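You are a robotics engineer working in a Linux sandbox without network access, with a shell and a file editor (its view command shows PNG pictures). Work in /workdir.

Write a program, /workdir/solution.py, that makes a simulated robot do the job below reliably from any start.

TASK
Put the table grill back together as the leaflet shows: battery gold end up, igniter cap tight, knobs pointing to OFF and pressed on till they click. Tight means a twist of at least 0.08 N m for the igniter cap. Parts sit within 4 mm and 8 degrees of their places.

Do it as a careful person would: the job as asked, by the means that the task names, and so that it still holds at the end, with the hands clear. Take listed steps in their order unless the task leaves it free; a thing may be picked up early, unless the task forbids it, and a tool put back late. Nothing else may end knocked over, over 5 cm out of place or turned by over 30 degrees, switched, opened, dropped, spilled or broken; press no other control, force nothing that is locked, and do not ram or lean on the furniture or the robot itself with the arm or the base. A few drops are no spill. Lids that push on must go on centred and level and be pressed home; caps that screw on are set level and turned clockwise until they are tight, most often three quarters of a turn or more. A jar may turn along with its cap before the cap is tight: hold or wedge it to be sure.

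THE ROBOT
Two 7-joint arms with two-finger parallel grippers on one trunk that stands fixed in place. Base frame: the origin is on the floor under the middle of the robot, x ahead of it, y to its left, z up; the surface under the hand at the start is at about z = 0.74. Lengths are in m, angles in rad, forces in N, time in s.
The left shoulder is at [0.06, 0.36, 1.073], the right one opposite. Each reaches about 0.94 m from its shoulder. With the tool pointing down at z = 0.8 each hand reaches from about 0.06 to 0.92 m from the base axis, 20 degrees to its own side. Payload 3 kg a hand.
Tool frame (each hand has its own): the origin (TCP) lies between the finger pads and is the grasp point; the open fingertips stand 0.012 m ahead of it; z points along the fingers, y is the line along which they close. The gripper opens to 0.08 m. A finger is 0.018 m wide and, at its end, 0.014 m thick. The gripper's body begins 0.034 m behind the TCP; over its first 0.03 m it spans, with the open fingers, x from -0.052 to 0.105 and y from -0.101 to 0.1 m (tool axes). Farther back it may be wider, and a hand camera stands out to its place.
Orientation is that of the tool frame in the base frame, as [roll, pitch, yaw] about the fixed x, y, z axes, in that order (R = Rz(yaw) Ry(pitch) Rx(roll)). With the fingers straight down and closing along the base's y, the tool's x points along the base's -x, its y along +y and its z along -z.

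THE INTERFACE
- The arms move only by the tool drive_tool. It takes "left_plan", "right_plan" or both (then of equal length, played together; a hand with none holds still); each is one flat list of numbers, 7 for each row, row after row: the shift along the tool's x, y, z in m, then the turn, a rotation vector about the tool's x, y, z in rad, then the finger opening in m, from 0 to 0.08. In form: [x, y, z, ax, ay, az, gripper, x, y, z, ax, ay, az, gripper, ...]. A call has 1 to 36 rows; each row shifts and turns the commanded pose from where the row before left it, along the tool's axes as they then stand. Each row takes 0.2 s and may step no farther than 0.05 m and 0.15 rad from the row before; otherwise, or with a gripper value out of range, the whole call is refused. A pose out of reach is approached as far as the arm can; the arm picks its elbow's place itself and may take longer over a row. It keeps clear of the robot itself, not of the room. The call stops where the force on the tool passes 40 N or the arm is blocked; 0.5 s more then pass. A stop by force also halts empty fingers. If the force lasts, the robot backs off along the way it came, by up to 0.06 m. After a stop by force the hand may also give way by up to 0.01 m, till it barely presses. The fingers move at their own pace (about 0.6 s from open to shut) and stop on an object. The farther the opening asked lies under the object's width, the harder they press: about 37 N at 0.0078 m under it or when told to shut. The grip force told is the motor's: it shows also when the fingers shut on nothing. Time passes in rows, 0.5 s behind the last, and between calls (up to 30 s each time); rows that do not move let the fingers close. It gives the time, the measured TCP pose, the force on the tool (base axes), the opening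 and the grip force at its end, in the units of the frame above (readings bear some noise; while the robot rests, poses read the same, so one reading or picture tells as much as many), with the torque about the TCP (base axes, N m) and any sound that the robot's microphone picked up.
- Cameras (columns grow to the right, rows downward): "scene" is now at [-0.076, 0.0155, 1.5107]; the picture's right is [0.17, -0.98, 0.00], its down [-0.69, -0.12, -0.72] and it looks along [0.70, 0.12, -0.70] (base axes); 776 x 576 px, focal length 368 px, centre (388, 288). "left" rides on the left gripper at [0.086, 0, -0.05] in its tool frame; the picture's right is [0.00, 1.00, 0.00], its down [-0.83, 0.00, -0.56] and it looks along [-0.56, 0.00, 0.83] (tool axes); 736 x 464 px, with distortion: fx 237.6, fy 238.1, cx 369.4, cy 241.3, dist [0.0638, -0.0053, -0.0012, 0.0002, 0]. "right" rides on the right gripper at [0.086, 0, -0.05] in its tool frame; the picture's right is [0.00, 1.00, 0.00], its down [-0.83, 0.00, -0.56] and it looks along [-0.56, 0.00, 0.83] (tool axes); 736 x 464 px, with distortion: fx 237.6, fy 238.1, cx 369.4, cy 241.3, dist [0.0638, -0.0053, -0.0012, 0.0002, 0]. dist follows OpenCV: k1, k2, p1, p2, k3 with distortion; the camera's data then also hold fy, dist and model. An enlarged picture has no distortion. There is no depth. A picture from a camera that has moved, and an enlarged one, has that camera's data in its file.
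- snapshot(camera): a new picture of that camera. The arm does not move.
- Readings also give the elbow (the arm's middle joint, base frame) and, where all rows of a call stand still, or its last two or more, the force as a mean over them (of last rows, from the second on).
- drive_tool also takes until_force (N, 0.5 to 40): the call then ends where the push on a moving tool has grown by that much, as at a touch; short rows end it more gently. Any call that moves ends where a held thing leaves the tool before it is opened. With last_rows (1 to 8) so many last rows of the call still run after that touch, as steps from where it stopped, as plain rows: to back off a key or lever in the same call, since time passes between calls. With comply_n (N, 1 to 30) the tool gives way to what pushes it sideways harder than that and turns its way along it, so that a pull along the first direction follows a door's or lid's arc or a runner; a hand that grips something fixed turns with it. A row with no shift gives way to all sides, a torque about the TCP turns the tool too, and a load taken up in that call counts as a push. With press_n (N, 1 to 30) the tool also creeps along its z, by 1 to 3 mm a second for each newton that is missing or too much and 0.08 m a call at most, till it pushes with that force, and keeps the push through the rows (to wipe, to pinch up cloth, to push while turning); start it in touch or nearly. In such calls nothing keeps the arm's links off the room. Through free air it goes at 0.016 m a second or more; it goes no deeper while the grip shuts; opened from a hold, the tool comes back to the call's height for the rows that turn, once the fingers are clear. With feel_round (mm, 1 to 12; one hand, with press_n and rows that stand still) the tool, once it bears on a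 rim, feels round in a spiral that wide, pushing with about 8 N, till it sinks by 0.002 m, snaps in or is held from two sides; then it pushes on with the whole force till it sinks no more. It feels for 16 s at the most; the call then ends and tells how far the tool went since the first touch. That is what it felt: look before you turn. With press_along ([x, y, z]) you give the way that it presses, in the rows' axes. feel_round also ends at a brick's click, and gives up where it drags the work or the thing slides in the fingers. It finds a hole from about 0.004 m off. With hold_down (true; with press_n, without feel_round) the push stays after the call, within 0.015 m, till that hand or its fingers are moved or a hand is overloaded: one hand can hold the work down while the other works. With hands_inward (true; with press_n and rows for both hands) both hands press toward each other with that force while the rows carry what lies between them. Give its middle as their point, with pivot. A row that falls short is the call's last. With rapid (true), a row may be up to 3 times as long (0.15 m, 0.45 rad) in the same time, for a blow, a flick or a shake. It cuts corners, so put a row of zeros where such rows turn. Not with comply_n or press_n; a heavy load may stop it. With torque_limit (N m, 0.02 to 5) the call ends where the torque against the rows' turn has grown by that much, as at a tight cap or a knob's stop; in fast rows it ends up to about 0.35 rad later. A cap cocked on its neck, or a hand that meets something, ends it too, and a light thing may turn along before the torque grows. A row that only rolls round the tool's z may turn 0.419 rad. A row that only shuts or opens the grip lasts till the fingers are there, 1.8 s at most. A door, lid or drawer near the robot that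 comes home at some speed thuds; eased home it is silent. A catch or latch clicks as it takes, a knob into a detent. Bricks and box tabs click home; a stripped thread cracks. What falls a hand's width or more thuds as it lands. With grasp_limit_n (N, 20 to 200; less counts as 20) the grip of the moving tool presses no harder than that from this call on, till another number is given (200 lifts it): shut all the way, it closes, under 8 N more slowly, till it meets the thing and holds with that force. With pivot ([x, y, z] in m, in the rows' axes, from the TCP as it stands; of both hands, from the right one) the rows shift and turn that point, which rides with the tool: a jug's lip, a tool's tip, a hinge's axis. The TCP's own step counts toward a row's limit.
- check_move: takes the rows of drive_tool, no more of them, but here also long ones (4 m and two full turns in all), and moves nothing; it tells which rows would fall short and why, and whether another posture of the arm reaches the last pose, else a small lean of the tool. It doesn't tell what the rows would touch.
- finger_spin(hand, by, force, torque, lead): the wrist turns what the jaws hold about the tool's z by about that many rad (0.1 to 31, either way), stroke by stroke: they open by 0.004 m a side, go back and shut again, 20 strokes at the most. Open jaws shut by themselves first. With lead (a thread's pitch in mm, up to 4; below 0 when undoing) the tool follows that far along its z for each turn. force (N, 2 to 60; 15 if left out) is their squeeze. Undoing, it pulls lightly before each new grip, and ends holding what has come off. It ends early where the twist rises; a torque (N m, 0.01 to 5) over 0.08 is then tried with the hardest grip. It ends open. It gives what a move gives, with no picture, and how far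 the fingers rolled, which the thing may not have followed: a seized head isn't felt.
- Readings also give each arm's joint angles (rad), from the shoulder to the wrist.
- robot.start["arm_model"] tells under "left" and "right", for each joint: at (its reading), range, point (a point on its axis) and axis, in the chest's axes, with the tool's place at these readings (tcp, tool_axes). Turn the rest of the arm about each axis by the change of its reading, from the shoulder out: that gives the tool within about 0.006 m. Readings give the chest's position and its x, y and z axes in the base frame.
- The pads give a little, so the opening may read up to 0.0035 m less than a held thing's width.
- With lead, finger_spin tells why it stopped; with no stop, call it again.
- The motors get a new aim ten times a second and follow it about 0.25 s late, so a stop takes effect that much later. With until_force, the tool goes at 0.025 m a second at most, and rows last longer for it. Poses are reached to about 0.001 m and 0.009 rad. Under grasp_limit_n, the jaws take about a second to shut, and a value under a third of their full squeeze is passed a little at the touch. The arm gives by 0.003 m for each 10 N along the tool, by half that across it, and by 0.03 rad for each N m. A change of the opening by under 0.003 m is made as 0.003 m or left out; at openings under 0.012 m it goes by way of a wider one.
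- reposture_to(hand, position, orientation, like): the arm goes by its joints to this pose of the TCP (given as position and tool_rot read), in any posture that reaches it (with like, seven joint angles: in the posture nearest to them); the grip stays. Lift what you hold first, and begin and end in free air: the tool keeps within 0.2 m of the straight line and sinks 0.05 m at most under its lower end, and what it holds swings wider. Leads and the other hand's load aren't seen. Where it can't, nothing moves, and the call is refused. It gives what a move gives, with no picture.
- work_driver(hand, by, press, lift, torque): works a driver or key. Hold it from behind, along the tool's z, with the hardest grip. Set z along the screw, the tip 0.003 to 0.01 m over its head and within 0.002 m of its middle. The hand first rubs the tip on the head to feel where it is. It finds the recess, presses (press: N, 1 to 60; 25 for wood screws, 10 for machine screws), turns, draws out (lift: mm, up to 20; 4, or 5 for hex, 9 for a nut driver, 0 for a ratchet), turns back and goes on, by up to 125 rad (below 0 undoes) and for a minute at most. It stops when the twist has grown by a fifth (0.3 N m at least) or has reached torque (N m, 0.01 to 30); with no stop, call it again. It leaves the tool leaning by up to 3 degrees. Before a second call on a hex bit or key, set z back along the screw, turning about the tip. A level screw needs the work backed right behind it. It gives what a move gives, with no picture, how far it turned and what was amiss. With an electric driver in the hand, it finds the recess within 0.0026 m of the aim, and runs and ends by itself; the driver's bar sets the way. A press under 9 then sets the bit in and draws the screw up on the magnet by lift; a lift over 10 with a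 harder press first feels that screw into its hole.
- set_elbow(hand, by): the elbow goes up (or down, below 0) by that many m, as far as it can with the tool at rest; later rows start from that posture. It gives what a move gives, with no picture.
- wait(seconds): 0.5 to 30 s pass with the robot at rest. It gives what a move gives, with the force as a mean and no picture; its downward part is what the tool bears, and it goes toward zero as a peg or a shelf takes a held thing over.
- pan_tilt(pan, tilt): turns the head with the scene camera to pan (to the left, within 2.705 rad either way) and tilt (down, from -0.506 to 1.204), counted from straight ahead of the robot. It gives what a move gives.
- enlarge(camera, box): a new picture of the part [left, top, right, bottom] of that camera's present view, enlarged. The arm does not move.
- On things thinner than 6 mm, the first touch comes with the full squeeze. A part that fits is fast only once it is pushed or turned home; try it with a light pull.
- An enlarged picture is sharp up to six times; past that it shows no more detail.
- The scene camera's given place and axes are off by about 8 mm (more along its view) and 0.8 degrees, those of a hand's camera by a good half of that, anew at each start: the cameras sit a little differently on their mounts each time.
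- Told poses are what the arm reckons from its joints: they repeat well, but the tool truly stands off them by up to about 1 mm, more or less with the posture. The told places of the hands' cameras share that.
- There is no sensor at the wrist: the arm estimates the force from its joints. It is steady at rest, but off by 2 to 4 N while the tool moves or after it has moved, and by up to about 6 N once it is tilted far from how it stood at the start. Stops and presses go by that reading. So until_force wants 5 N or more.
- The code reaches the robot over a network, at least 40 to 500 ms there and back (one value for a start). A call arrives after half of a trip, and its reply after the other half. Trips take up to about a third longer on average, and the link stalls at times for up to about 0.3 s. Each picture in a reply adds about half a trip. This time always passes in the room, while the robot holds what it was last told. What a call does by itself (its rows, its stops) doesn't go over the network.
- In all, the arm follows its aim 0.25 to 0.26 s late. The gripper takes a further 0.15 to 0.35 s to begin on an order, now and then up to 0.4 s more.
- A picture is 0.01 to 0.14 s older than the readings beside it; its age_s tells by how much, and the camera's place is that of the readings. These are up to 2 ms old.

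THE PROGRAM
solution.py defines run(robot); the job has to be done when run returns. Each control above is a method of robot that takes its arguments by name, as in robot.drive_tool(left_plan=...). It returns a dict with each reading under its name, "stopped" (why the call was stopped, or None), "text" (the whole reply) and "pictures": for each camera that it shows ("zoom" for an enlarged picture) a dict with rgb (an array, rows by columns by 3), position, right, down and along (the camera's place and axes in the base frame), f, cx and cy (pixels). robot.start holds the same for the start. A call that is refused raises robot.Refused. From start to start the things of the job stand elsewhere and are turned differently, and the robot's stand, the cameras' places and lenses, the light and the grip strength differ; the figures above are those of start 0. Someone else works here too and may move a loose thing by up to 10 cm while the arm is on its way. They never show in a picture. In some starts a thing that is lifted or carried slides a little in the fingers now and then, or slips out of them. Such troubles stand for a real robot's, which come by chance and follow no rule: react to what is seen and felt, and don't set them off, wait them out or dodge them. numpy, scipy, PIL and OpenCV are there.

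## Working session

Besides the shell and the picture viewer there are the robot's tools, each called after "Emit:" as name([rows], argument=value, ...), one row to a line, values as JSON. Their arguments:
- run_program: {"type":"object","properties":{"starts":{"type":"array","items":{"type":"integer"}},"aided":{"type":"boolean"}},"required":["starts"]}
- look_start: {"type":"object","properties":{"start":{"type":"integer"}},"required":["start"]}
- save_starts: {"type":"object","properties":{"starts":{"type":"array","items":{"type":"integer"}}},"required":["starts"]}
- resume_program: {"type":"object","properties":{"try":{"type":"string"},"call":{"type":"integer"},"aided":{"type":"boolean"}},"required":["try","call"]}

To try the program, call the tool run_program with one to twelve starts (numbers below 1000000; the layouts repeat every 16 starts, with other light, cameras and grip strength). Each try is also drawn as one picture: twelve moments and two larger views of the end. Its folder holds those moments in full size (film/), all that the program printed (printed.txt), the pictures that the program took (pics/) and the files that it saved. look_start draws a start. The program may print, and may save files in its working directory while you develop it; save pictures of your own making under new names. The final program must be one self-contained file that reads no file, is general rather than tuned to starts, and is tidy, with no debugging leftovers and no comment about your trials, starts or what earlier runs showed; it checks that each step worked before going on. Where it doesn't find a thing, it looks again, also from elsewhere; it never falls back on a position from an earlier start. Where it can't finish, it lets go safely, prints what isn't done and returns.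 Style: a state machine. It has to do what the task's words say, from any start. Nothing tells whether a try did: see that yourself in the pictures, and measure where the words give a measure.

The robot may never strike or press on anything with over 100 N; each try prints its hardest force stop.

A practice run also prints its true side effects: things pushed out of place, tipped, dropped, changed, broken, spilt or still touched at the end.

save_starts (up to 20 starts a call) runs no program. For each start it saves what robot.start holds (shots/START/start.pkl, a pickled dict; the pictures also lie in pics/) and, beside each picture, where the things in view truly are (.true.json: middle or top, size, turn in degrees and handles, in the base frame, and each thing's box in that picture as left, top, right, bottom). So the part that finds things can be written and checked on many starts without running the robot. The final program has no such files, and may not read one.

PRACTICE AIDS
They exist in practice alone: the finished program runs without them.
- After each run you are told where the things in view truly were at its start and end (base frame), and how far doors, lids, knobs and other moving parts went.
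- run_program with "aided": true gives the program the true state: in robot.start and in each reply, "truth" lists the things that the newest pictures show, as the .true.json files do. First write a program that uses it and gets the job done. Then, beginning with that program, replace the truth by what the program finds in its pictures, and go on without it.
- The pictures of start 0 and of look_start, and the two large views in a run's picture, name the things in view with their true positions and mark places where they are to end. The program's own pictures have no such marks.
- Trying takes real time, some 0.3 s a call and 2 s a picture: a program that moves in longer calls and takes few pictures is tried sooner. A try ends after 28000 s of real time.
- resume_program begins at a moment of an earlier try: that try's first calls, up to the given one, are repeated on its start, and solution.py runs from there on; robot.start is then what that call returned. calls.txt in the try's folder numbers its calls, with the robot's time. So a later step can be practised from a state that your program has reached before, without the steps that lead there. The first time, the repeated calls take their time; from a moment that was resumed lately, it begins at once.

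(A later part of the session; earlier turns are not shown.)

```bash
cd /workdir; sed -n 330,604p src/60_job.py
```

```text
        start, way = hand.pose, (move.place.pose - thing.pose)[:2, 3]
        for share in np.linspace(0, 1, 2 + int(np.linalg.norm(way) / 0.06))[1:]:
            if (sunk := (start - hand.pose)[2, 3]) < 0.012:  # else the fingertips have slipped off
                hand.move(shifted(start, *share * way, -sunk), step=0.008, **hand.pressing(8))
        thing.pose = shifted(thing.pose, *(hand.pose - start)[:2, 3])
        hand.lift(0.065)
        return self.check_spot

    def grasp(self):
        hand, thing, grip = self.hand, self.thing, self.move.grip
        tool = shifted(thing.pose @ grip.pose, z=self.move.pick.rise)
        if not hand.sink(tool, 0.02, 0):
            raise Trouble(f"something is in the way beside the {thing.kind.name}")
        hand.set_jaws(0, grasp_limit_n=20 if thing.kind is CUP else 200)
        least = 0 if grip in thing.kind.makeshifts else grip.width - 4.5 * MM
        if not hand.holds or not least < hand.width < grip.width + 2.5 * MM:
            hand.set_jaws(grip.opening)
            raise Trouble(f"the {thing.kind.name} is not between the fingers")
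        self.held = inv(tool) @ thing.pose
        if not hand.lift(0.04, 0.01):
            raise Trouble(f"the {thing.kind.name} has not come along")
        return self.carry

    def carry(self):
        """Takes the part over its place and looks how it sits in the fingers."""
        bench, hand, thing, place = self.bench, self.hand, self.thing, self.move.place
        relief, tool = Relief(without(bench.things, thing)), place.pose @ inv(self.held)
        rise = max(relief.hand_rise(hand.name, tool[None], hand.width)[0, 3] + 0.005, thing.kind.entry + 0.025,
                   relief.rise(thing.kind.shape.surface(6 * MM), place.pose[None])[0, 3] + 0.012)
        if place.seat:
            rise = max(rise, OVER_GRILL - place.pose[2, 3])
        if not hand.travel(shifted(tool, z=rise), relief, load=(thing.kind.shape, self.held)) or not hand.holds:
            raise Trouble(f"the {thing.kind.name} has not arrived")
        thing.pose = hand.pose @ self.held
        if self.move.grip in thing.kind.makeshifts:
            return self.lay_down
        view, fits = hand.look(corners_of(thing), 0.03), []
        for slid, shift, turn in ((0, 0.008, 0.15), (0, 0.018, 0.6), (-0.03, 0.015, 0.1), (0.03, 0.015, 0.1)):
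            if not fits or likeliest(fits)[1] < 0.8:
                fits.append(bench.match([view], thing, [shift, 0, shift, 0.03, turn, 0], [0, MM, 0, 0, 0, 0.02],
                                        hand.pose, thing.pose @ frame([slid, 0, 0])))
        pose, support = likeliest(fits)
        if support > (0.6 if thing.kind is GRATE else 0.68):
            thing.pose, self.held = pose, inv(hand.pose) @ pose
            return self.aim if place.seat else self.rake if place.raked else self.lay_down
        if place.seat or place.raked:
            raise Trouble(f"the {thing.kind.name} has slipped in the fingers")
        return self.lay_down

    def rake(self):
        """Dips the grate in behind a part that the fingers cannot get at, draws it out, and takes the grate back."""
        hand, stroke = self.hand, self.move.place
        self.move, self.stale = replace(self.move, place=self.move.pick), True
        if not hand.sink(stroke.pose @ inv(self.held), 0.02, 0):
            raise Trouble(f"something is in the way behind the {stroke.raked.kind.name}")
        start = hand.pose
        hand.move(shifted(start, *stroke.pull), step=5 * MM, until_force=10)
        stroke.raked.pose = shifted(stroke.raked.pose, *(hand.pose - start)[:2, 3])
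        hand.move(shifted(hand.pose, *-6 * MM * unit(stroke.pull)))
        return self.carry

    def lay_down(self):
        """Lays the part on the table, from where it will be taken another way."""
        hand, thing, move = self.hand, self.thing, self.move
        tool = move.place.pose @ inv(self.held)
        hand.sink(tool, 0.02, 0.5 * MM)
        if hand.holds and hand.pose[2, 3] > tool[2, 3] + 11 * MM and self.bumped():
            raise Trouble(f"something is in the way under the {thing.kind.name}")
        self.let_go(move.grip.opening)
        if move.place.turned:
            thing.kind, thing.pose = move.place.turned.kind, move.place.turned.pose
        return self.check_spot

    def aim(self):
        """Looks where exactly the seat is, and whether the hand has room there as it holds the part now."""
        bench, hand, thing, move, seat = self.bench, self.hand, self.thing, self.move, self.seat
        view = hand.look([move.place.pose[:3, 3]], 0.13)
        if not bench.anchor(view):
            raise Trouble("the grill is no longer where it was")
        if seat.within:
            bench.follow(view, seat.within.thing, 0.002, 0.01)
        goal, grip = bench.goal(seat, thing.pose), replace(move.grip, pose=inv(self.held))
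        cost, rise = rate(Relief(without(bench.things, thing)), hand.name, grip, goal[None], release_opening(grip),
                          thing.kind.drop)
        distance, angle = apart(grip.pose, move.grip.pose)
        if np.isinf(cost[0]) and (distance > 3 * MM or angle > 0.04):
            raise Trouble(f"the {thing.kind.name} cannot be put in as it is held now")
        move.place = Stand(cost[0], goal, rise[0] if np.isfinite(cost[0]) else move.place.rise, seat)
        return {CAP: self.set_cap_on, KNOB: self.press_knob_on}.get(thing.kind, self.put_in)

    def put_in(self):
        """Lowers the part until it is in its seat, or so deep in its guides that it will drop in."""
        hand, place, entry = self.hand, self.move.place, self.thing.kind.entry
        tool, rise = place.pose @ inv(self.held), place.rise + 0.5 * MM
        deep_enough = tool[2, 3] + max(rise + 2.5 * MM, entry - 18 * MM)
        hand.sink(tool, max(entry, rise) + 0.008, rise)
        if hand.holds and hand.pose[2, 3] > deep_enough:
            if self.bumps == 0 and self.bumped():
                return self.carry
            hand.press(8, feel_round=3)
        if hand.holds and hand.pose[2, 3] > deep_enough:
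            if self.bumped():
                return self.carry
            if self.thing.kind is BATTERY:
                raise Trouble("the battery does not go in")
        self.let_go(release_opening(self.move.grip))
        return self.check_seat

    def press_knob_on(self):
        hand, tool = self.hand, self.move.place.pose @ inv(self.held)
        hand.sink(tool, 0.02, 0.012)
        clicked = hand.press(8)
        if not clicked and hand.pose[2, 3] > tool[2, 3] + 5 * MM:
            clicked = hand.press(12, feel_round=3)
        clicked = clicked or hand.press(18) or hand.press(30)
        if clicked or not hand.move(shifted(hand.pose, z=0.04), step=0.003, until_force=8):
            self.let_go(release_opening(self.move.grip))
            return self.check_seat
        if self.bumped():
            return self.carry
        raise Trouble("the knob does not click")

    def set_cap_on(self):
        hand, tool = self.hand, self.move.place.pose @ inv(self.held)
        hand.sink(tool, 0.028, 0.013)
        hand.press(6)
        if not hand.holds:
            raise Trouble("the cap has slipped out of the fingers")
        if hand.pose[2, 3] > tool[2, 3] + 9 * MM:
            if self.bumped():
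                return self.carry
            raise Trouble("the cap does not go onto its neck")
        hand.set_jaws(release_opening(self.move.grip))
        self.held, self.thing.pose, self.views = None, self.move.place.pose, []
        return self.screw_cap_down

    def screw_cap_down(self):
        """Turns the cap in strokes that keep the fingers off the firebox, until it resists twice running."""
        hand, stalls = self.hand, 0
        start = tool_pose(self.thing.pose[:3, 3] + [0, 0, 0.028], yaw_of(self.bench.grill.pose) + 0.7)
        for _ in range(30):
            hand.move(start)
            reply = self.link.call("finger_spin", hand=hand.name, by=1.6, force=30, torque=CAP_TORQUE, lead=2)
            stalls = stalls + 1 if "twist" in (reply["stopped"] or "") else 0
            if stalls == 2:
                hand.move(start)
                hand.lift(0.06)
                return self.check_seat
        raise Trouble("the cap does not get tight")

    # ---- states that check

    def check_spot(self):
        """Looks how the part has come to lie on the table."""
        bench, thing = self.bench, self.thing
        view = self.hand.look(corners_of(thing), 0.04)
        if not bench.follow(view, thing, 0.008, 0.1, 0.8) and not bench.follow(view, thing, 0.025, 0.9):
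            bench.forget(thing)
            raise Trouble(f"the {thing.kind.name} is not where it was let go")
        return self.choose

    def check_seat(self):
        """Looks how the part lies in its seat; in doubt, from more sides. Only then does it count as fitted."""
        bench, thing, seat = self.bench, self.thing, self.seat
        goal = bench.goal(seat, thing.pose)
        view = self.hand.look(apply(goal, thing.kind.shape.corners), 0.06)
        bench.anchor(view)
        self.views.append(view)
        support = bench.locate(self.views, thing, goal)
        faint = thing.kind in (CUP, BURNER, GRATE) and len(self.views) > 1  # steel on steel
        if bench.is_home(thing, seat) and support > (0.45 if faint else 0.7 - 0.03 * len(self.views)):
            seat.thing = thing
            if thing.kind is not KNOB:  # a knob that has clicked stays on
                self.unreviewed.append(seat)
            return self.choose
        if len(self.views) < 3:
            return self.change_view
        if support < (0.45 if faint else 0.6):
            bench.forget(thing)
            raise Trouble(f"the {thing.kind.name} is not where it was let go")
        print(f"The {thing.kind.name} is not in its seat yet.")
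        self.patience -= 2
        return self.choose

    def change_view(self):
        self.look_down_on(apply(self.thing.pose, self.thing.kind.shape.middle), self.views)
        return self.check_seat

    def review(self):
        """Before the next step of the leaflet, looks whether the parts of this one have stayed in their seats."""
        bench, seats, self.unreviewed = self.bench, self.unreviewed[:-1], []
        if seats:
            points = np.vstack([corners_of(seat.thing) for seat in seats])
            self.look_down_on(points.mean(0))
            view = self.hand.look(points, 0.06)
            bench.anchor(view)
        while seats:
            seat = seats.pop()
            thing, seat.thing = seat.thing, None
            if bench.locate([view], thing, thing.pose) < 0.5 or not bench.is_home(thing, seat):
                self.thing, self.seat, self.views, self.unreviewed = thing, seat, [view], seats
                return self.change_view
            seat.thing = thing
        return self.choose

    # ---- states that get out of trouble, and the end

    def recover(self):
        """Has a part that is still held laid down on the table; then everything is looked at again."""
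        bench, hand, thing, move = self.bench, self.hand, self.thing, self.move
        self.link.call("wait", seconds=1)
        self.stale = True
        if move:
            move.grip.cost += 0.3  # so that the next attempt differs
        if self.held is not None and hand.holds:
            hand.lift(0.06)
            hold = {(hand.name, move.grip): move.pick} if thing.kind is not BATTERY else None
            relay = relay_move(Relief(without(bench.things, thing)), bench.outline, thing, hold, hold,
                               [] if move.place.seat else [move.place.pose])[0]
            self.move = relay or replace(move, place=move.pick)
            return self.carry
        if self.held is not None:
            bench.forget(thing)
            self.held = None
        self.haunts = bench.last_places()[:1]
        return self.finish if self.patience <= 0 else self.find_grill if self.uncalibrated else self.search

    def finish(self):
        """Sets down what is still held, on whatever is under it, and takes the hands away."""
        hand = self.hand
        if hand.holds:
            hand.move(shifted(hand.pose, z=TABLE_Z - hand.pose[2, 3]), step=2 * MM, until_force=8)
            hand.set_jaws(hand.width + 0.012)
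            hand.lift(0.065)
        self.park(*self.hands.values())

    # ---- helpers

    def chart_table(self):
        view = self.scene.look(WORKTOP)
        if (outline := table_outline(view)) is None:
            raise Trouble("the table is not in sight")
        self.bench.outline = outline
        return Chart(view, outline, 1)

    def bumped(self):
        """Counts a touch that came too early. Returns whether to try once more."""
        self.bumps += 1
        return self.bumps < 3

    def let_go(self, opening):
        self.hand.set_jaws(opening)
        self.held, self.thing.pose, self.views = None, self.move.place.pose, []
        self.hand.lift(0.065)

    def look_down_on(self, point, earlier=()):
        """Brings a hand's camera over a point, on another side than in the earlier views. Returns whether it can."""
        found = vantage(Relief(self.bench.things), point, [view.pose[:3, 3] for view in earlier], self.hand.name)
        if found:
            self.hand = self.hands[found[0]]
            self.go(self.hand, found[1])
        return bool(found)

    def go(self, hand, target, opening=None):
        self.park(*(other for other in self.hands.values() if other is not hand or hand.twist > 1.3))
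        if not hand.travel(target, Relief(self.bench.things), opening):
            raise Trouble(f"the {hand.name} hand has not got where it should")

    def park(self, *hands):
        for hand in hands:
            hand.park(Relief(self.bench.things))


def run(robot):
    Assembly(robot).run()
```

```bash
cd /workdir; cat src/20_shapes.py src/25_kinds.py
```

```text
# ---------------------------------------------------------------- the grill, its parts and the hand

PANEL_X, STEM_Y, BAY_X, BAY_Y, POCKET, BAR_PITCH = -85.8, 76.0, 38.0, 56.6, 38.47, 13.86  # mm
HOLDER_FLOOR = 4 * MM
# Where holes are, and which way they face
BURNER_HOLES = [(x, 8.9 * y, 18.7, 0, y, 0.87) for x in np.linspace(-40.2, 55.2, 16) for y in (0.5, -0.5)]
BRIQUETTE_HOLES = [(x, y, 23.6, 0, 0, 1) for x in (4, -4) for y in (6, -6)]


def chamfered(x0, x1, y0, y1, z0, z1, dx=0.0, dy=0.0, traced="all"):
    """A wall whose top is cut back by dx at the side x1 and by dy at the side y1."""
    cut_x, cut_y = x1 - math.copysign(dx, x1 - x0), y1 - math.copysign(dy, y1 - y0)
    return Solid([oblong(abs(x - x0), abs(y - y0), z, (x0 + x) / 2, (y0 + y) / 2)
                  for x, y, z in ((x1, y1, z0), (x1, y1, z1 - 3), (cut_x, cut_y, z1))], STEEL, traced)


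def grill_shape():
    """The origin lies on the table under the middle; x points to the back, where OFF is."""
    solids = [box(-121.5, -46, -115.2, 115.2, 10, 59.6, traced="top"),
              box(-46, 122, -115.9, 115.9, 10, 28, traced="none"),
              box(-11, 87, -21.3, 21.3, 28, 31.9, traced="top"),
              post([(11, 59.8), (11, 71.8)], BLACK, x=PANEL_X),
              post([(9.1, 71.8), (9.1, 72)], BLACK, "top", x=PANEL_X)]
    for side in (1, -1):
        y = side * STEM_Y
        solids += [chamfered(-46, 122, side * 115.9, side * 111.9, 28, 97, dy=1.7, traced="top"),
                   post([(8, 59.6), (8, 61)], BLACK, "top", PANEL_X, y),
                   post([(3.1, 61), (3.1, 69.6), (2.05, 71.6)], GOLD, "outline", PANEL_X, y, 16),
                   Solid([[[-68.5, y, z], [-63, y - 2.6, z], [-63, y + 2.6, z]] for z in (59.6, 59.9)], RED, "top")]
    for outer, wall, edge, notch in ((-46, -42, -31.9, 10.75), (122, 118, 107.9, 5.85)):
        solids += [chamfered(outer, wall, -115.9, 115.9, 28, 97, dx=1.7, traced="top"),
                   box(wall, edge, -17.9, 17.9, 82.1, 87.5), box(wall, edge, -1.4, 1.4, 87.5, 96, traced="none")]
        for side in (1, -1):
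            solids += [box(wall, edge, side * 93.9, side * 111.9, 82.1, 87.5)]
            solids += [chamfered(wall, edge, side * y0, side * y1, 28, top, dy=2) for y0, y1, top in (
                (26.7, 30.6, 62.5), (86.6, 82.6, 62.5), (30.6, BAY_Y - notch, 54.6), (82.6, BAY_Y + notch, 54.6))]
    return Shape(solids, 2.0)


def tray_shape():
    solids = [box(-78.5, 78.5, -25, 25, 0, 4, BLUE, "outline")]
    solids += [box(-78.5, 78.5, side * 21.7, side * 25, 4, 11.7, BLUE) for side in (1, -1)]
    return Shape(solids + [box(k * POCKET - 1.55, k * POCKET + 1.55, -21.7, 21.7, 4, 11.7, BLUE) for k in range(-2, 3)])


def briquette_shape():
    body = Solid([oblong(30, 37.5, 0), oblong(33, 40.8, 3.3), oblong(33, 40.8, 17.2), oblong(18.3, 24.5, 23.5)], BEIGE)
    return Shape([body] + [post([(1.8, 23.5), (1.8, 23.7)], BLACK, "top", x, y, 12)
                           for x, y, *_ in BRIQUETTE_HOLES], 1.0)


def grate_shape():
    """The handle is on the side -y."""
    solids = [box(-35, 35, -51.2, -45.8, 19.4, 33.4)]
    for end in (1, -1):
        solids += [box(end * 71.6, end * 78.4, -53.8, 53.8, 0, 5.8),
                   box(end * 30, end * 35, -51.2, -45.8, 6, 19.4, traced="none")]
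    return Shape(solids + [rod([(1.8, -72), (1.8, 72)], (k - 3.5) * BAR_PITCH, 5.1, 12, 0.3) for k in range(8)])


GRILL_SHAPE, TRAY_SHAPE, BRIQUETTE_SHAPE, GRATE_SHAPE = grill_shape(), tray_shape(), briquette_shape(), grate_shape()
TABLE_SHAPE = Shape([box(-350, 350, -600, 600, -30, 0, TABLE)], 6.0)
LEAFLET_SHAPE = Shape([Solid([oblong(1, 420, 3), oblong(1, 420, 257, 159)], STEEL, "outline")], 4.0)
CUP_SHAPE = Shape([Solid([oblong(89.7, 35.8, z, corner=4.4) for z in (0, 21.6)], traced="top"),
                   Solid([oblong(86.8, 33.3, z, corner=3.1) for z in (21.6, 21.8)], traced="top")])
BURNER_SHAPE = Shape([box(-78.3, -56.9, -9.6, 9.6, 0, 20.4, GOLD), box(64.2, 78.4, -4.7, 4.7, 0, 14.4),
                      rod([(8.9, -56.9), (8.9, 61.6), (7.8, 64.2)], 0, 11, 24, 0.6)])
BATTERY_SHAPE = Shape([post([(5.3, 0), (6.8, 1.5), (6.8, 34.2)], GREEN, "outline"),
                       post([(6.9, 34.5), (6.9, 49.2)], GOLD), post([(2.6, 49.2), (2.6, 50.7)], count=16)], 1.0)
HOLDER_SHAPE = Shape([box(-22.4, 22.4, -22.4, 22.4, 0, 19.7, WOOD)])
CAP_SHAPE = Shape([post([(15.45, 0), (15.45, 25.8), (14, 28.9)], BLACK), post([(9, 29.1), (8.55, 32)], RED)], 1.0)
KNOB_SHAPE = Shape([post([(17, 0), (17, 11.6)], BLACK), box(1.9, 15.3, -2.15, 2.15, 27.2, 27.4, traced="top"),
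                    Solid([oblong(31.4, 11, 11.6, corner=1), oblong(31.4, 11, 26.2, corner=1),
                           oblong(29.4, 9, 27.2, corner=0.3)], BLACK, "outline")], 1.0)


@functools.cache
def hand_shape(opening):
    """The palm and the fingers at an opening (mm), in the tool's axes. Only the black pads are traced."""
    solids = [Solid([oblong(37, 200, -34), oblong(43, 203, -40), oblong(64, 204, -100)], traced="none")]
    for side in (1, -1):
        for colour, rings in ((BLACK, [(17.4, 0, 9.4, 9.9), (17.4, 0, 9.4, -5.3)]),
                              (STEEL, [(16.4, 9.9, 14, 9.9), (16.4, 9.9, 15.5, -5)]),
                              (STEEL, [(17.4, 8.2, 15.5, -5), (21, 17, 26, -23)]),
                              (STEEL, [(21, 17, 26, -23), (21, 17, 26, -34)])):
            solids.append(Solid([oblong(width, outer - inner, z, 0, side * (opening + inner + outer) / 2)
                                 for width, inner, outer, z in rings], colour, "all" if colour == BLACK else "none"))
    return Shape(solids, 1.0)


@functools.cache
def hand_hull(opening):
    """Points, with normals, on the room that the hand needs at an opening (mm)."""
    camera = [(95, -43), (113, -69), (87, -88), (68, -60)]
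    finger = [(17.6, 0, 14.2, 13.4), (21, 4, 25.4, -23), (21, 4, 26, -34)]
    parts = [Solid([oblong(width, outer - inner, z, 0, side * (opening + inner + outer) / 2)
                    for width, inner, outer, z in finger]).surface(3 * MM) for side in (1, -1)]
    parts += [solid.surface(6 * MM) for solid in (
        Solid([oblong(38, 203, -32.3), oblong(46, 206, -40), oblong(68, 208, -100)]), box(-55, -26, -21, 21, -82, -43),
        box(25, 80, -12, 12, -90, -64), Solid([[[x, y, z] for x, z in camera] for y in (-16, 16)]))]
    parts.append(post([(50, -100), (95, -118), (95, -165)], count=16).surface(15 * MM))
    return tuple(map(np.vstack, zip(*parts)))


# ---------------------------------------------------------------- how the parts are held and where they go

FINGERS_DOWN = np.diag([-1.0, 1.0, -1.0])
TIP = 12.4 * MM


def tool_pose(place, heading=0.0, roll=0.0, lean=0.0):
    """Fingers down and closing along y; then leant about that line (tips forward), rolled and turned."""
    pose = frame(place)
    pose[:3, :3] = Rotation.from_euler("ZXY", [heading, roll, -lean]).as_matrix() @ FINGERS_DOWN
    return pose


@dataclass(eq=False)
class Grip:
    pose: np.ndarray  # of the tool, in the part's axes
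    width: float
    opening: float
    cost: float


@dataclass(eq=False)
class Kind:
    """A sort of thing, lying a certain way up."""
    name: str
    shape: Shape
    colour: int  # by which it is spotted
    turns: int = 1  # it is the same again after this share of a full turn
    grips: list = field(default_factory=list)
    tops: list = field(default_factory=list)  # spots (mm) by which fingertips can slide it along
    entry: float = 0.0  # this far over its seat it first meets its guides
    drop: float = 0.0  # it may be let go this far over its seat
    makeshifts: list = field(default_factory=list)  # grips for when none of the proper ones will do
    then: "Kind" = None  # if the part has tumbled: how it lies after the next turn toward upright,
    tipping: np.ndarray = None  # the pose, in the axes of that, in which it is let go,
    rest: np.ndarray = field(default_factory=frame)  # and the part's own axes

    @property
    def part(self):
        return self.then.part if self.then else self

    def likes(self, pose):
        """The poses that are as good as this one."""
        return [pose @ frame(yaw=2 * math.pi * k / self.turns) for k in range(self.turns)]


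@dataclass(eq=False)
class Thing:
    kind: Kind
    pose: np.ndarray
    tries: int = 0  # to move it


def corners_of(thing):
    return apply(thing.pose, thing.kind.shape.corners)


def bodies(things):
    return [(thing.kind.shape, thing.pose) for thing in things]


def grips(width, floor, yaws=(0,), offsets=(0,), leans=range(-35, 36, 5), y=0.0, balance=0.0, cost=0.0):
    """Grips across a width (mm) with the fingers' lowest corner at the height floor, offset along the part's x."""
    made = []
    for yaw, offset, lean, gap in itertools.product(yaws, offsets, leans, (6, 3.5)):
        sine = math.sin(lean * DEG)
        tips = frame([offset * MM, y * MM, 0], yaw * DEG) @ tool_pose(
            [8 * sine * MM, 0, (floor + 9 * abs(sine)) * MM], lean=lean * DEG)
        made.append(Grip(tips @ frame([0, 0, -TIP]), width * MM, max(width + 2 * gap, 13) * MM,
                         cost + (lean / 30) ** 2 + ((offset - balance) / 45) ** 2 + 0.4 * (gap < 6)))
    return made


def rolled(upright, height, angle):
    """The same grips, also rolled both ways round a tube that lies along x at that height (mm)."""
    axis = frame([0, 0, height * MM])
    return [Grip(axis @ frame(roll=roll) @ inv(axis) @ grip.pose, grip.width, grip.opening, grip.cost + abs(roll))
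            for grip in upright for roll in (0, angle * DEG, -angle * DEG)]


def tumbled(then, up, short, turns, proper, makeshifts=()):
    """The kind of a part that lies with its direction up on top.

    A turn that raises the side +x makes it lie as then; it falls the last degrees (short) by itself.
    """
    up, next_up = unit(np.array(up, float)), then.rest[2, :3]
    across, rest = unit(np.cross(up, next_up)), np.eye(4)
    rest[:3, :3] = np.cross(across, up), across, up
    corners = apply(rest, then.part.shape.corners)
    rest[:3, 3] = -corners.min(0) - np.ptp(corners, axis=0) * [0.5, 0.5, 0]
    shape, tipping = then.part.shape.moved(rest), then.rest @ inv(rest) @ frame(pitch=short * DEG)
    tipping[2, 3] -= apply(tipping, shape.corners)[:, 2].min()
    tops = [(0, 0, shape.high[2] / MM)] if shape.high[2] < 0.05 else []
    return Kind(then.name, shape, then.colour, turns, proper, tops, 0, 4 * MM, makeshifts, then, tipping, rest)


def turning_grips(width, floor, *offsets, y=0.0):
    return grips(width, floor, (0, 180), offsets, range(-55, 56, 5), y, offsets[0])


GRILL = Kind("grill", GRILL_SHAPE, STEEL, makeshifts=grips(22, 62, offsets=(PANEL_X,), balance=PANEL_X))
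LEAFLET = Kind("leaflet", LEAFLET_SHAPE, STEEL)
HOLDER = Kind("battery holder", HOLDER_SHAPE, WOOD, 4)
CUP = Kind("grease cup", CUP_SHAPE, STEEL, 2, grips(35.8, 8, offsets=range(-30, 31, 10)), [(0, 0, 1)],
           4 * MM, 12 * MM, rolled(grips(41, 12, offsets=(-38, -30, 30, 38)), 15, 12))
BURNER = Kind("burner", BURNER_SHAPE, GOLD, 1,
              rolled(grips(17.9, 6.5, (0, 180), range(-42, 29, 14), balance=-10), 11, 8), [(-10, 0, 20)],
              23 * MM, 19 * MM, grips(19.4, 6, (0, 180), (-66,)))
TRAY = Kind("tray", TRAY_SHAPE, BLUE, 2, grips(49.8, 2, offsets=range(-60, 61, 15)),
            [(k * POCKET, 0, 4) for k in (-1.5, -0.5, 0.5, 1.5)], 8 * MM, 6 * MM)
BRIQUETTE = Kind("briquette", BRIQUETTE_SHAPE, BEIGE, 2,
                 grips(40.9, 7, offsets=(-8, 0, 8)) + grips(33.1, 7, (90,), cost=0.5),
                 [(0, y, 23.5) for y in (0, 4, -4)], 8 * MM, 4.5 * MM,
                 [grip for yaw in range(0, 180, 10)
                  for grip in grips(np.abs(frame(yaw=yaw * DEG)[0, :2]) @ (40.9, 33.1), 7, (yaw,), cost=0.5)])
GRATE = Kind("grate", GRATE_SHAPE, STEEL, 1, grips(5.2, 17, (0, 180), range(-24, 25, 12), y=-48.6),
             [(0, 14, 7.1), (55, 14, 7.1), (-55, 14, 7.1)], 10 * MM, 2 * MM)
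BATTERY = Kind("battery", BATTERY_SHAPE, GREEN, 24, grips(14, 37), [], 39 * MM, 15 * MM)
CAP = Kind("igniter cap", CAP_SHAPE, BLACK, 24, grips(30.9, 13), [], 11 * MM)
KNOB = Kind("knob", KNOB_SHAPE, BLACK, 1, grips(11, 13, (0, 180)), [(0, 0, 27.2)], 10 * MM, 0,
            grips(34, 2.5, range(0, 360, 15), cost=0.5))
RAKE_GRIPS = [grip for grip in grips(5.2, 17, (0, 180), (-24, 24), range(-50, 51, 5), y=-48.6)
              if grip.pose[0, 2] * np.sign(grip.pose[0, 3]) < -0.2]
BURNER_ON_END = tumbled(BURNER, (1, 0, 0), 0, 1, turning_grips(17.9, 116, 5))
BRIQUETTE_ON_SIDE = tumbled(BRIQUETTE, (1, 0, 0), 15, 1, turning_grips(40.9, 11, 5), grips(23.5, 10, (90, 270)))
CAP_ON_SIDE = tumbled(CAP, (1, 0, 0), 10, 1, turning_grips(30.9, 4, 3), grips(32, 4, (90, 270)))
TUMBLED = [
    BURNER_ON_END, BRIQUETTE_ON_SIDE, CAP_ON_SIDE,
    *(tumbled(BURNER_ON_END, up, 0, 1, turning_grips(17.9, 2, 25, 45, y=-0.8 * up[1]),
              grips(17.9, 3, (0, 180), (-40, -10), y=-0.8 * up[1])) for up in ((0, 1, 0), (0, -1, 0), (0, 0, -1))),
    tumbled(BRIQUETTE, (0, 1, 0), 15, 1, turning_grips(33.1, 14, 5), grips(23.5, 14, (90, 270))),
    tumbled(BRIQUETTE_ON_SIDE, (0, 0, -1), 5, 2, turning_grips(40.9, 5, 7), grips(33.1, 7, (90,))),
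    tumbled(CAP_ON_SIDE, (0, 0, -1), 10, 24, turning_grips(30.9, 10, 1)),
    tumbled(BATTERY, (1, 0, 0), 0, 1, turning_grips(14, 1.5, 14),
            grips(14, 3, (0, 180), range(-24, 25, 12)) + grips(50.7, 2, (90, 270))),
    *(tumbled(KNOB, (0, side * 0.785, -0.62), 43, 1, turning_grips(34, 7, 2), grips(34, 7, (90, 270)))
      for side in (1, -1)),
    *(tumbled(KNOB, (side, 0, 0), 30, 1, turning_grips(34, 7, -6), grips(27.2, 7, (90, 270))) for side in (1, -1))]


@dataclass(eq=False)
class Seat:
    kind: Kind
    pose: np.ndarray  # in the axes of the grill, or of the part on the seat that it lies in
    within: "Seat" = None
    thing: Thing = None


def leaflet_seats():
    """Every part's place, in the order of the leaflet's steps."""
    def seat(kind, x, y, z, yaw=0.0, within=None):
        return Seat(kind, frame(np.array([x, y, z]) * MM, yaw), within)

    trays = [seat(TRAY, BAY_X, y, 54.8) for y in (BAY_Y, -BAY_Y)]
    return [seat(CUP, BAY_X, 0, 28), seat(BURNER, BAY_X, BAY_Y, 31), seat(BURNER, BAY_X, -BAY_Y, 31), *trays,
            *[seat(BRIQUETTE, (k - 1.5) * POCKET, 0, 4, within=tray) for tray in trays for k in range(4)],
            seat(GRATE, BAY_X, BAY_Y, 87.8, math.pi), seat(GRATE, BAY_X, -BAY_Y, 87.8),
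            seat(BATTERY, PANEL_X, 0, 33.5), seat(CAP, PANEL_X, 0, 60),
            seat(KNOB, PANEL_X, STEM_Y, 61.5), seat(KNOB, PANEL_X, -STEM_Y, 61.5)]
```

```bash
cd /workdir; cat solution.py; cat runs/036_start115/printed.txt | head -40; ls runs/034_start115 | head; wc -l runs/034_start115/calls.txt; sed -n '600,625p' runs/034_start115/calls.txt | cut -c1-220
```

```text
import cv2, numpy as np
def run(robot):
    print("\n".join(l[:400] for l in robot.start["text"].split("\n") if not l.startswith(("right_","chest","head"))))
    robot.snapshot(camera="left")
    raise SystemExit("probe only")
time: 686.9
left_position: [0.6996, 0.4997, 0.7559]
left_tool_rot: [-3.14, -0.611, 2.88]
left_force: [-0.9, -0.3, -0.2]
left_mean force: [-0.97, -0.39, -0.22]
left_torque: [0.23, -0.09, 0.03]
left_gripper_width: 0.0
left_gripper_force: 19.5
left_joint angles: [-0.262, 1.19, 0.213, 0.976, -0.412, 1.585, -0.262]
left_elbow: [0.377, 0.4272, 1.1149]
left joints allow a turn about the tool's z of: [3.491, -2.443]
probe only
calls.txt
film
film.png
pics
printed.txt
solution.py
751 runs/034_start115/calls.txt
600 1529.3 s enlarge
601 1531.6 s drive_tool
602 1534.2 s drive_tool
603 1536.2 s drive_tool
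604 1538.1 s drive_tool
605 1539.5 s wait
606 1539.9 s enlarge
607 1549.4 s drive_tool
608 1550.8 s wait
609 1551.1 s enlarge
610 1555.2 s drive_tool
611 1557.2 s drive_tool
612 1560.1 s drive_tool
613 1562.3 s drive_tool
614 1564.8 s drive_tool
615 1567.0 s drive_tool
616 1569.0 s drive_tool
617 1570.3 s wait
618 1570.8 s enlarge
619 1575.4 s drive_tool
620 1576.8 s wait
621 1577.1 s enlarge
622 1580.4 s drive_tool
623 1583.2 s drive_tool
624 1584.5 s drive_tool
625 1586.5 s drive_tool
```

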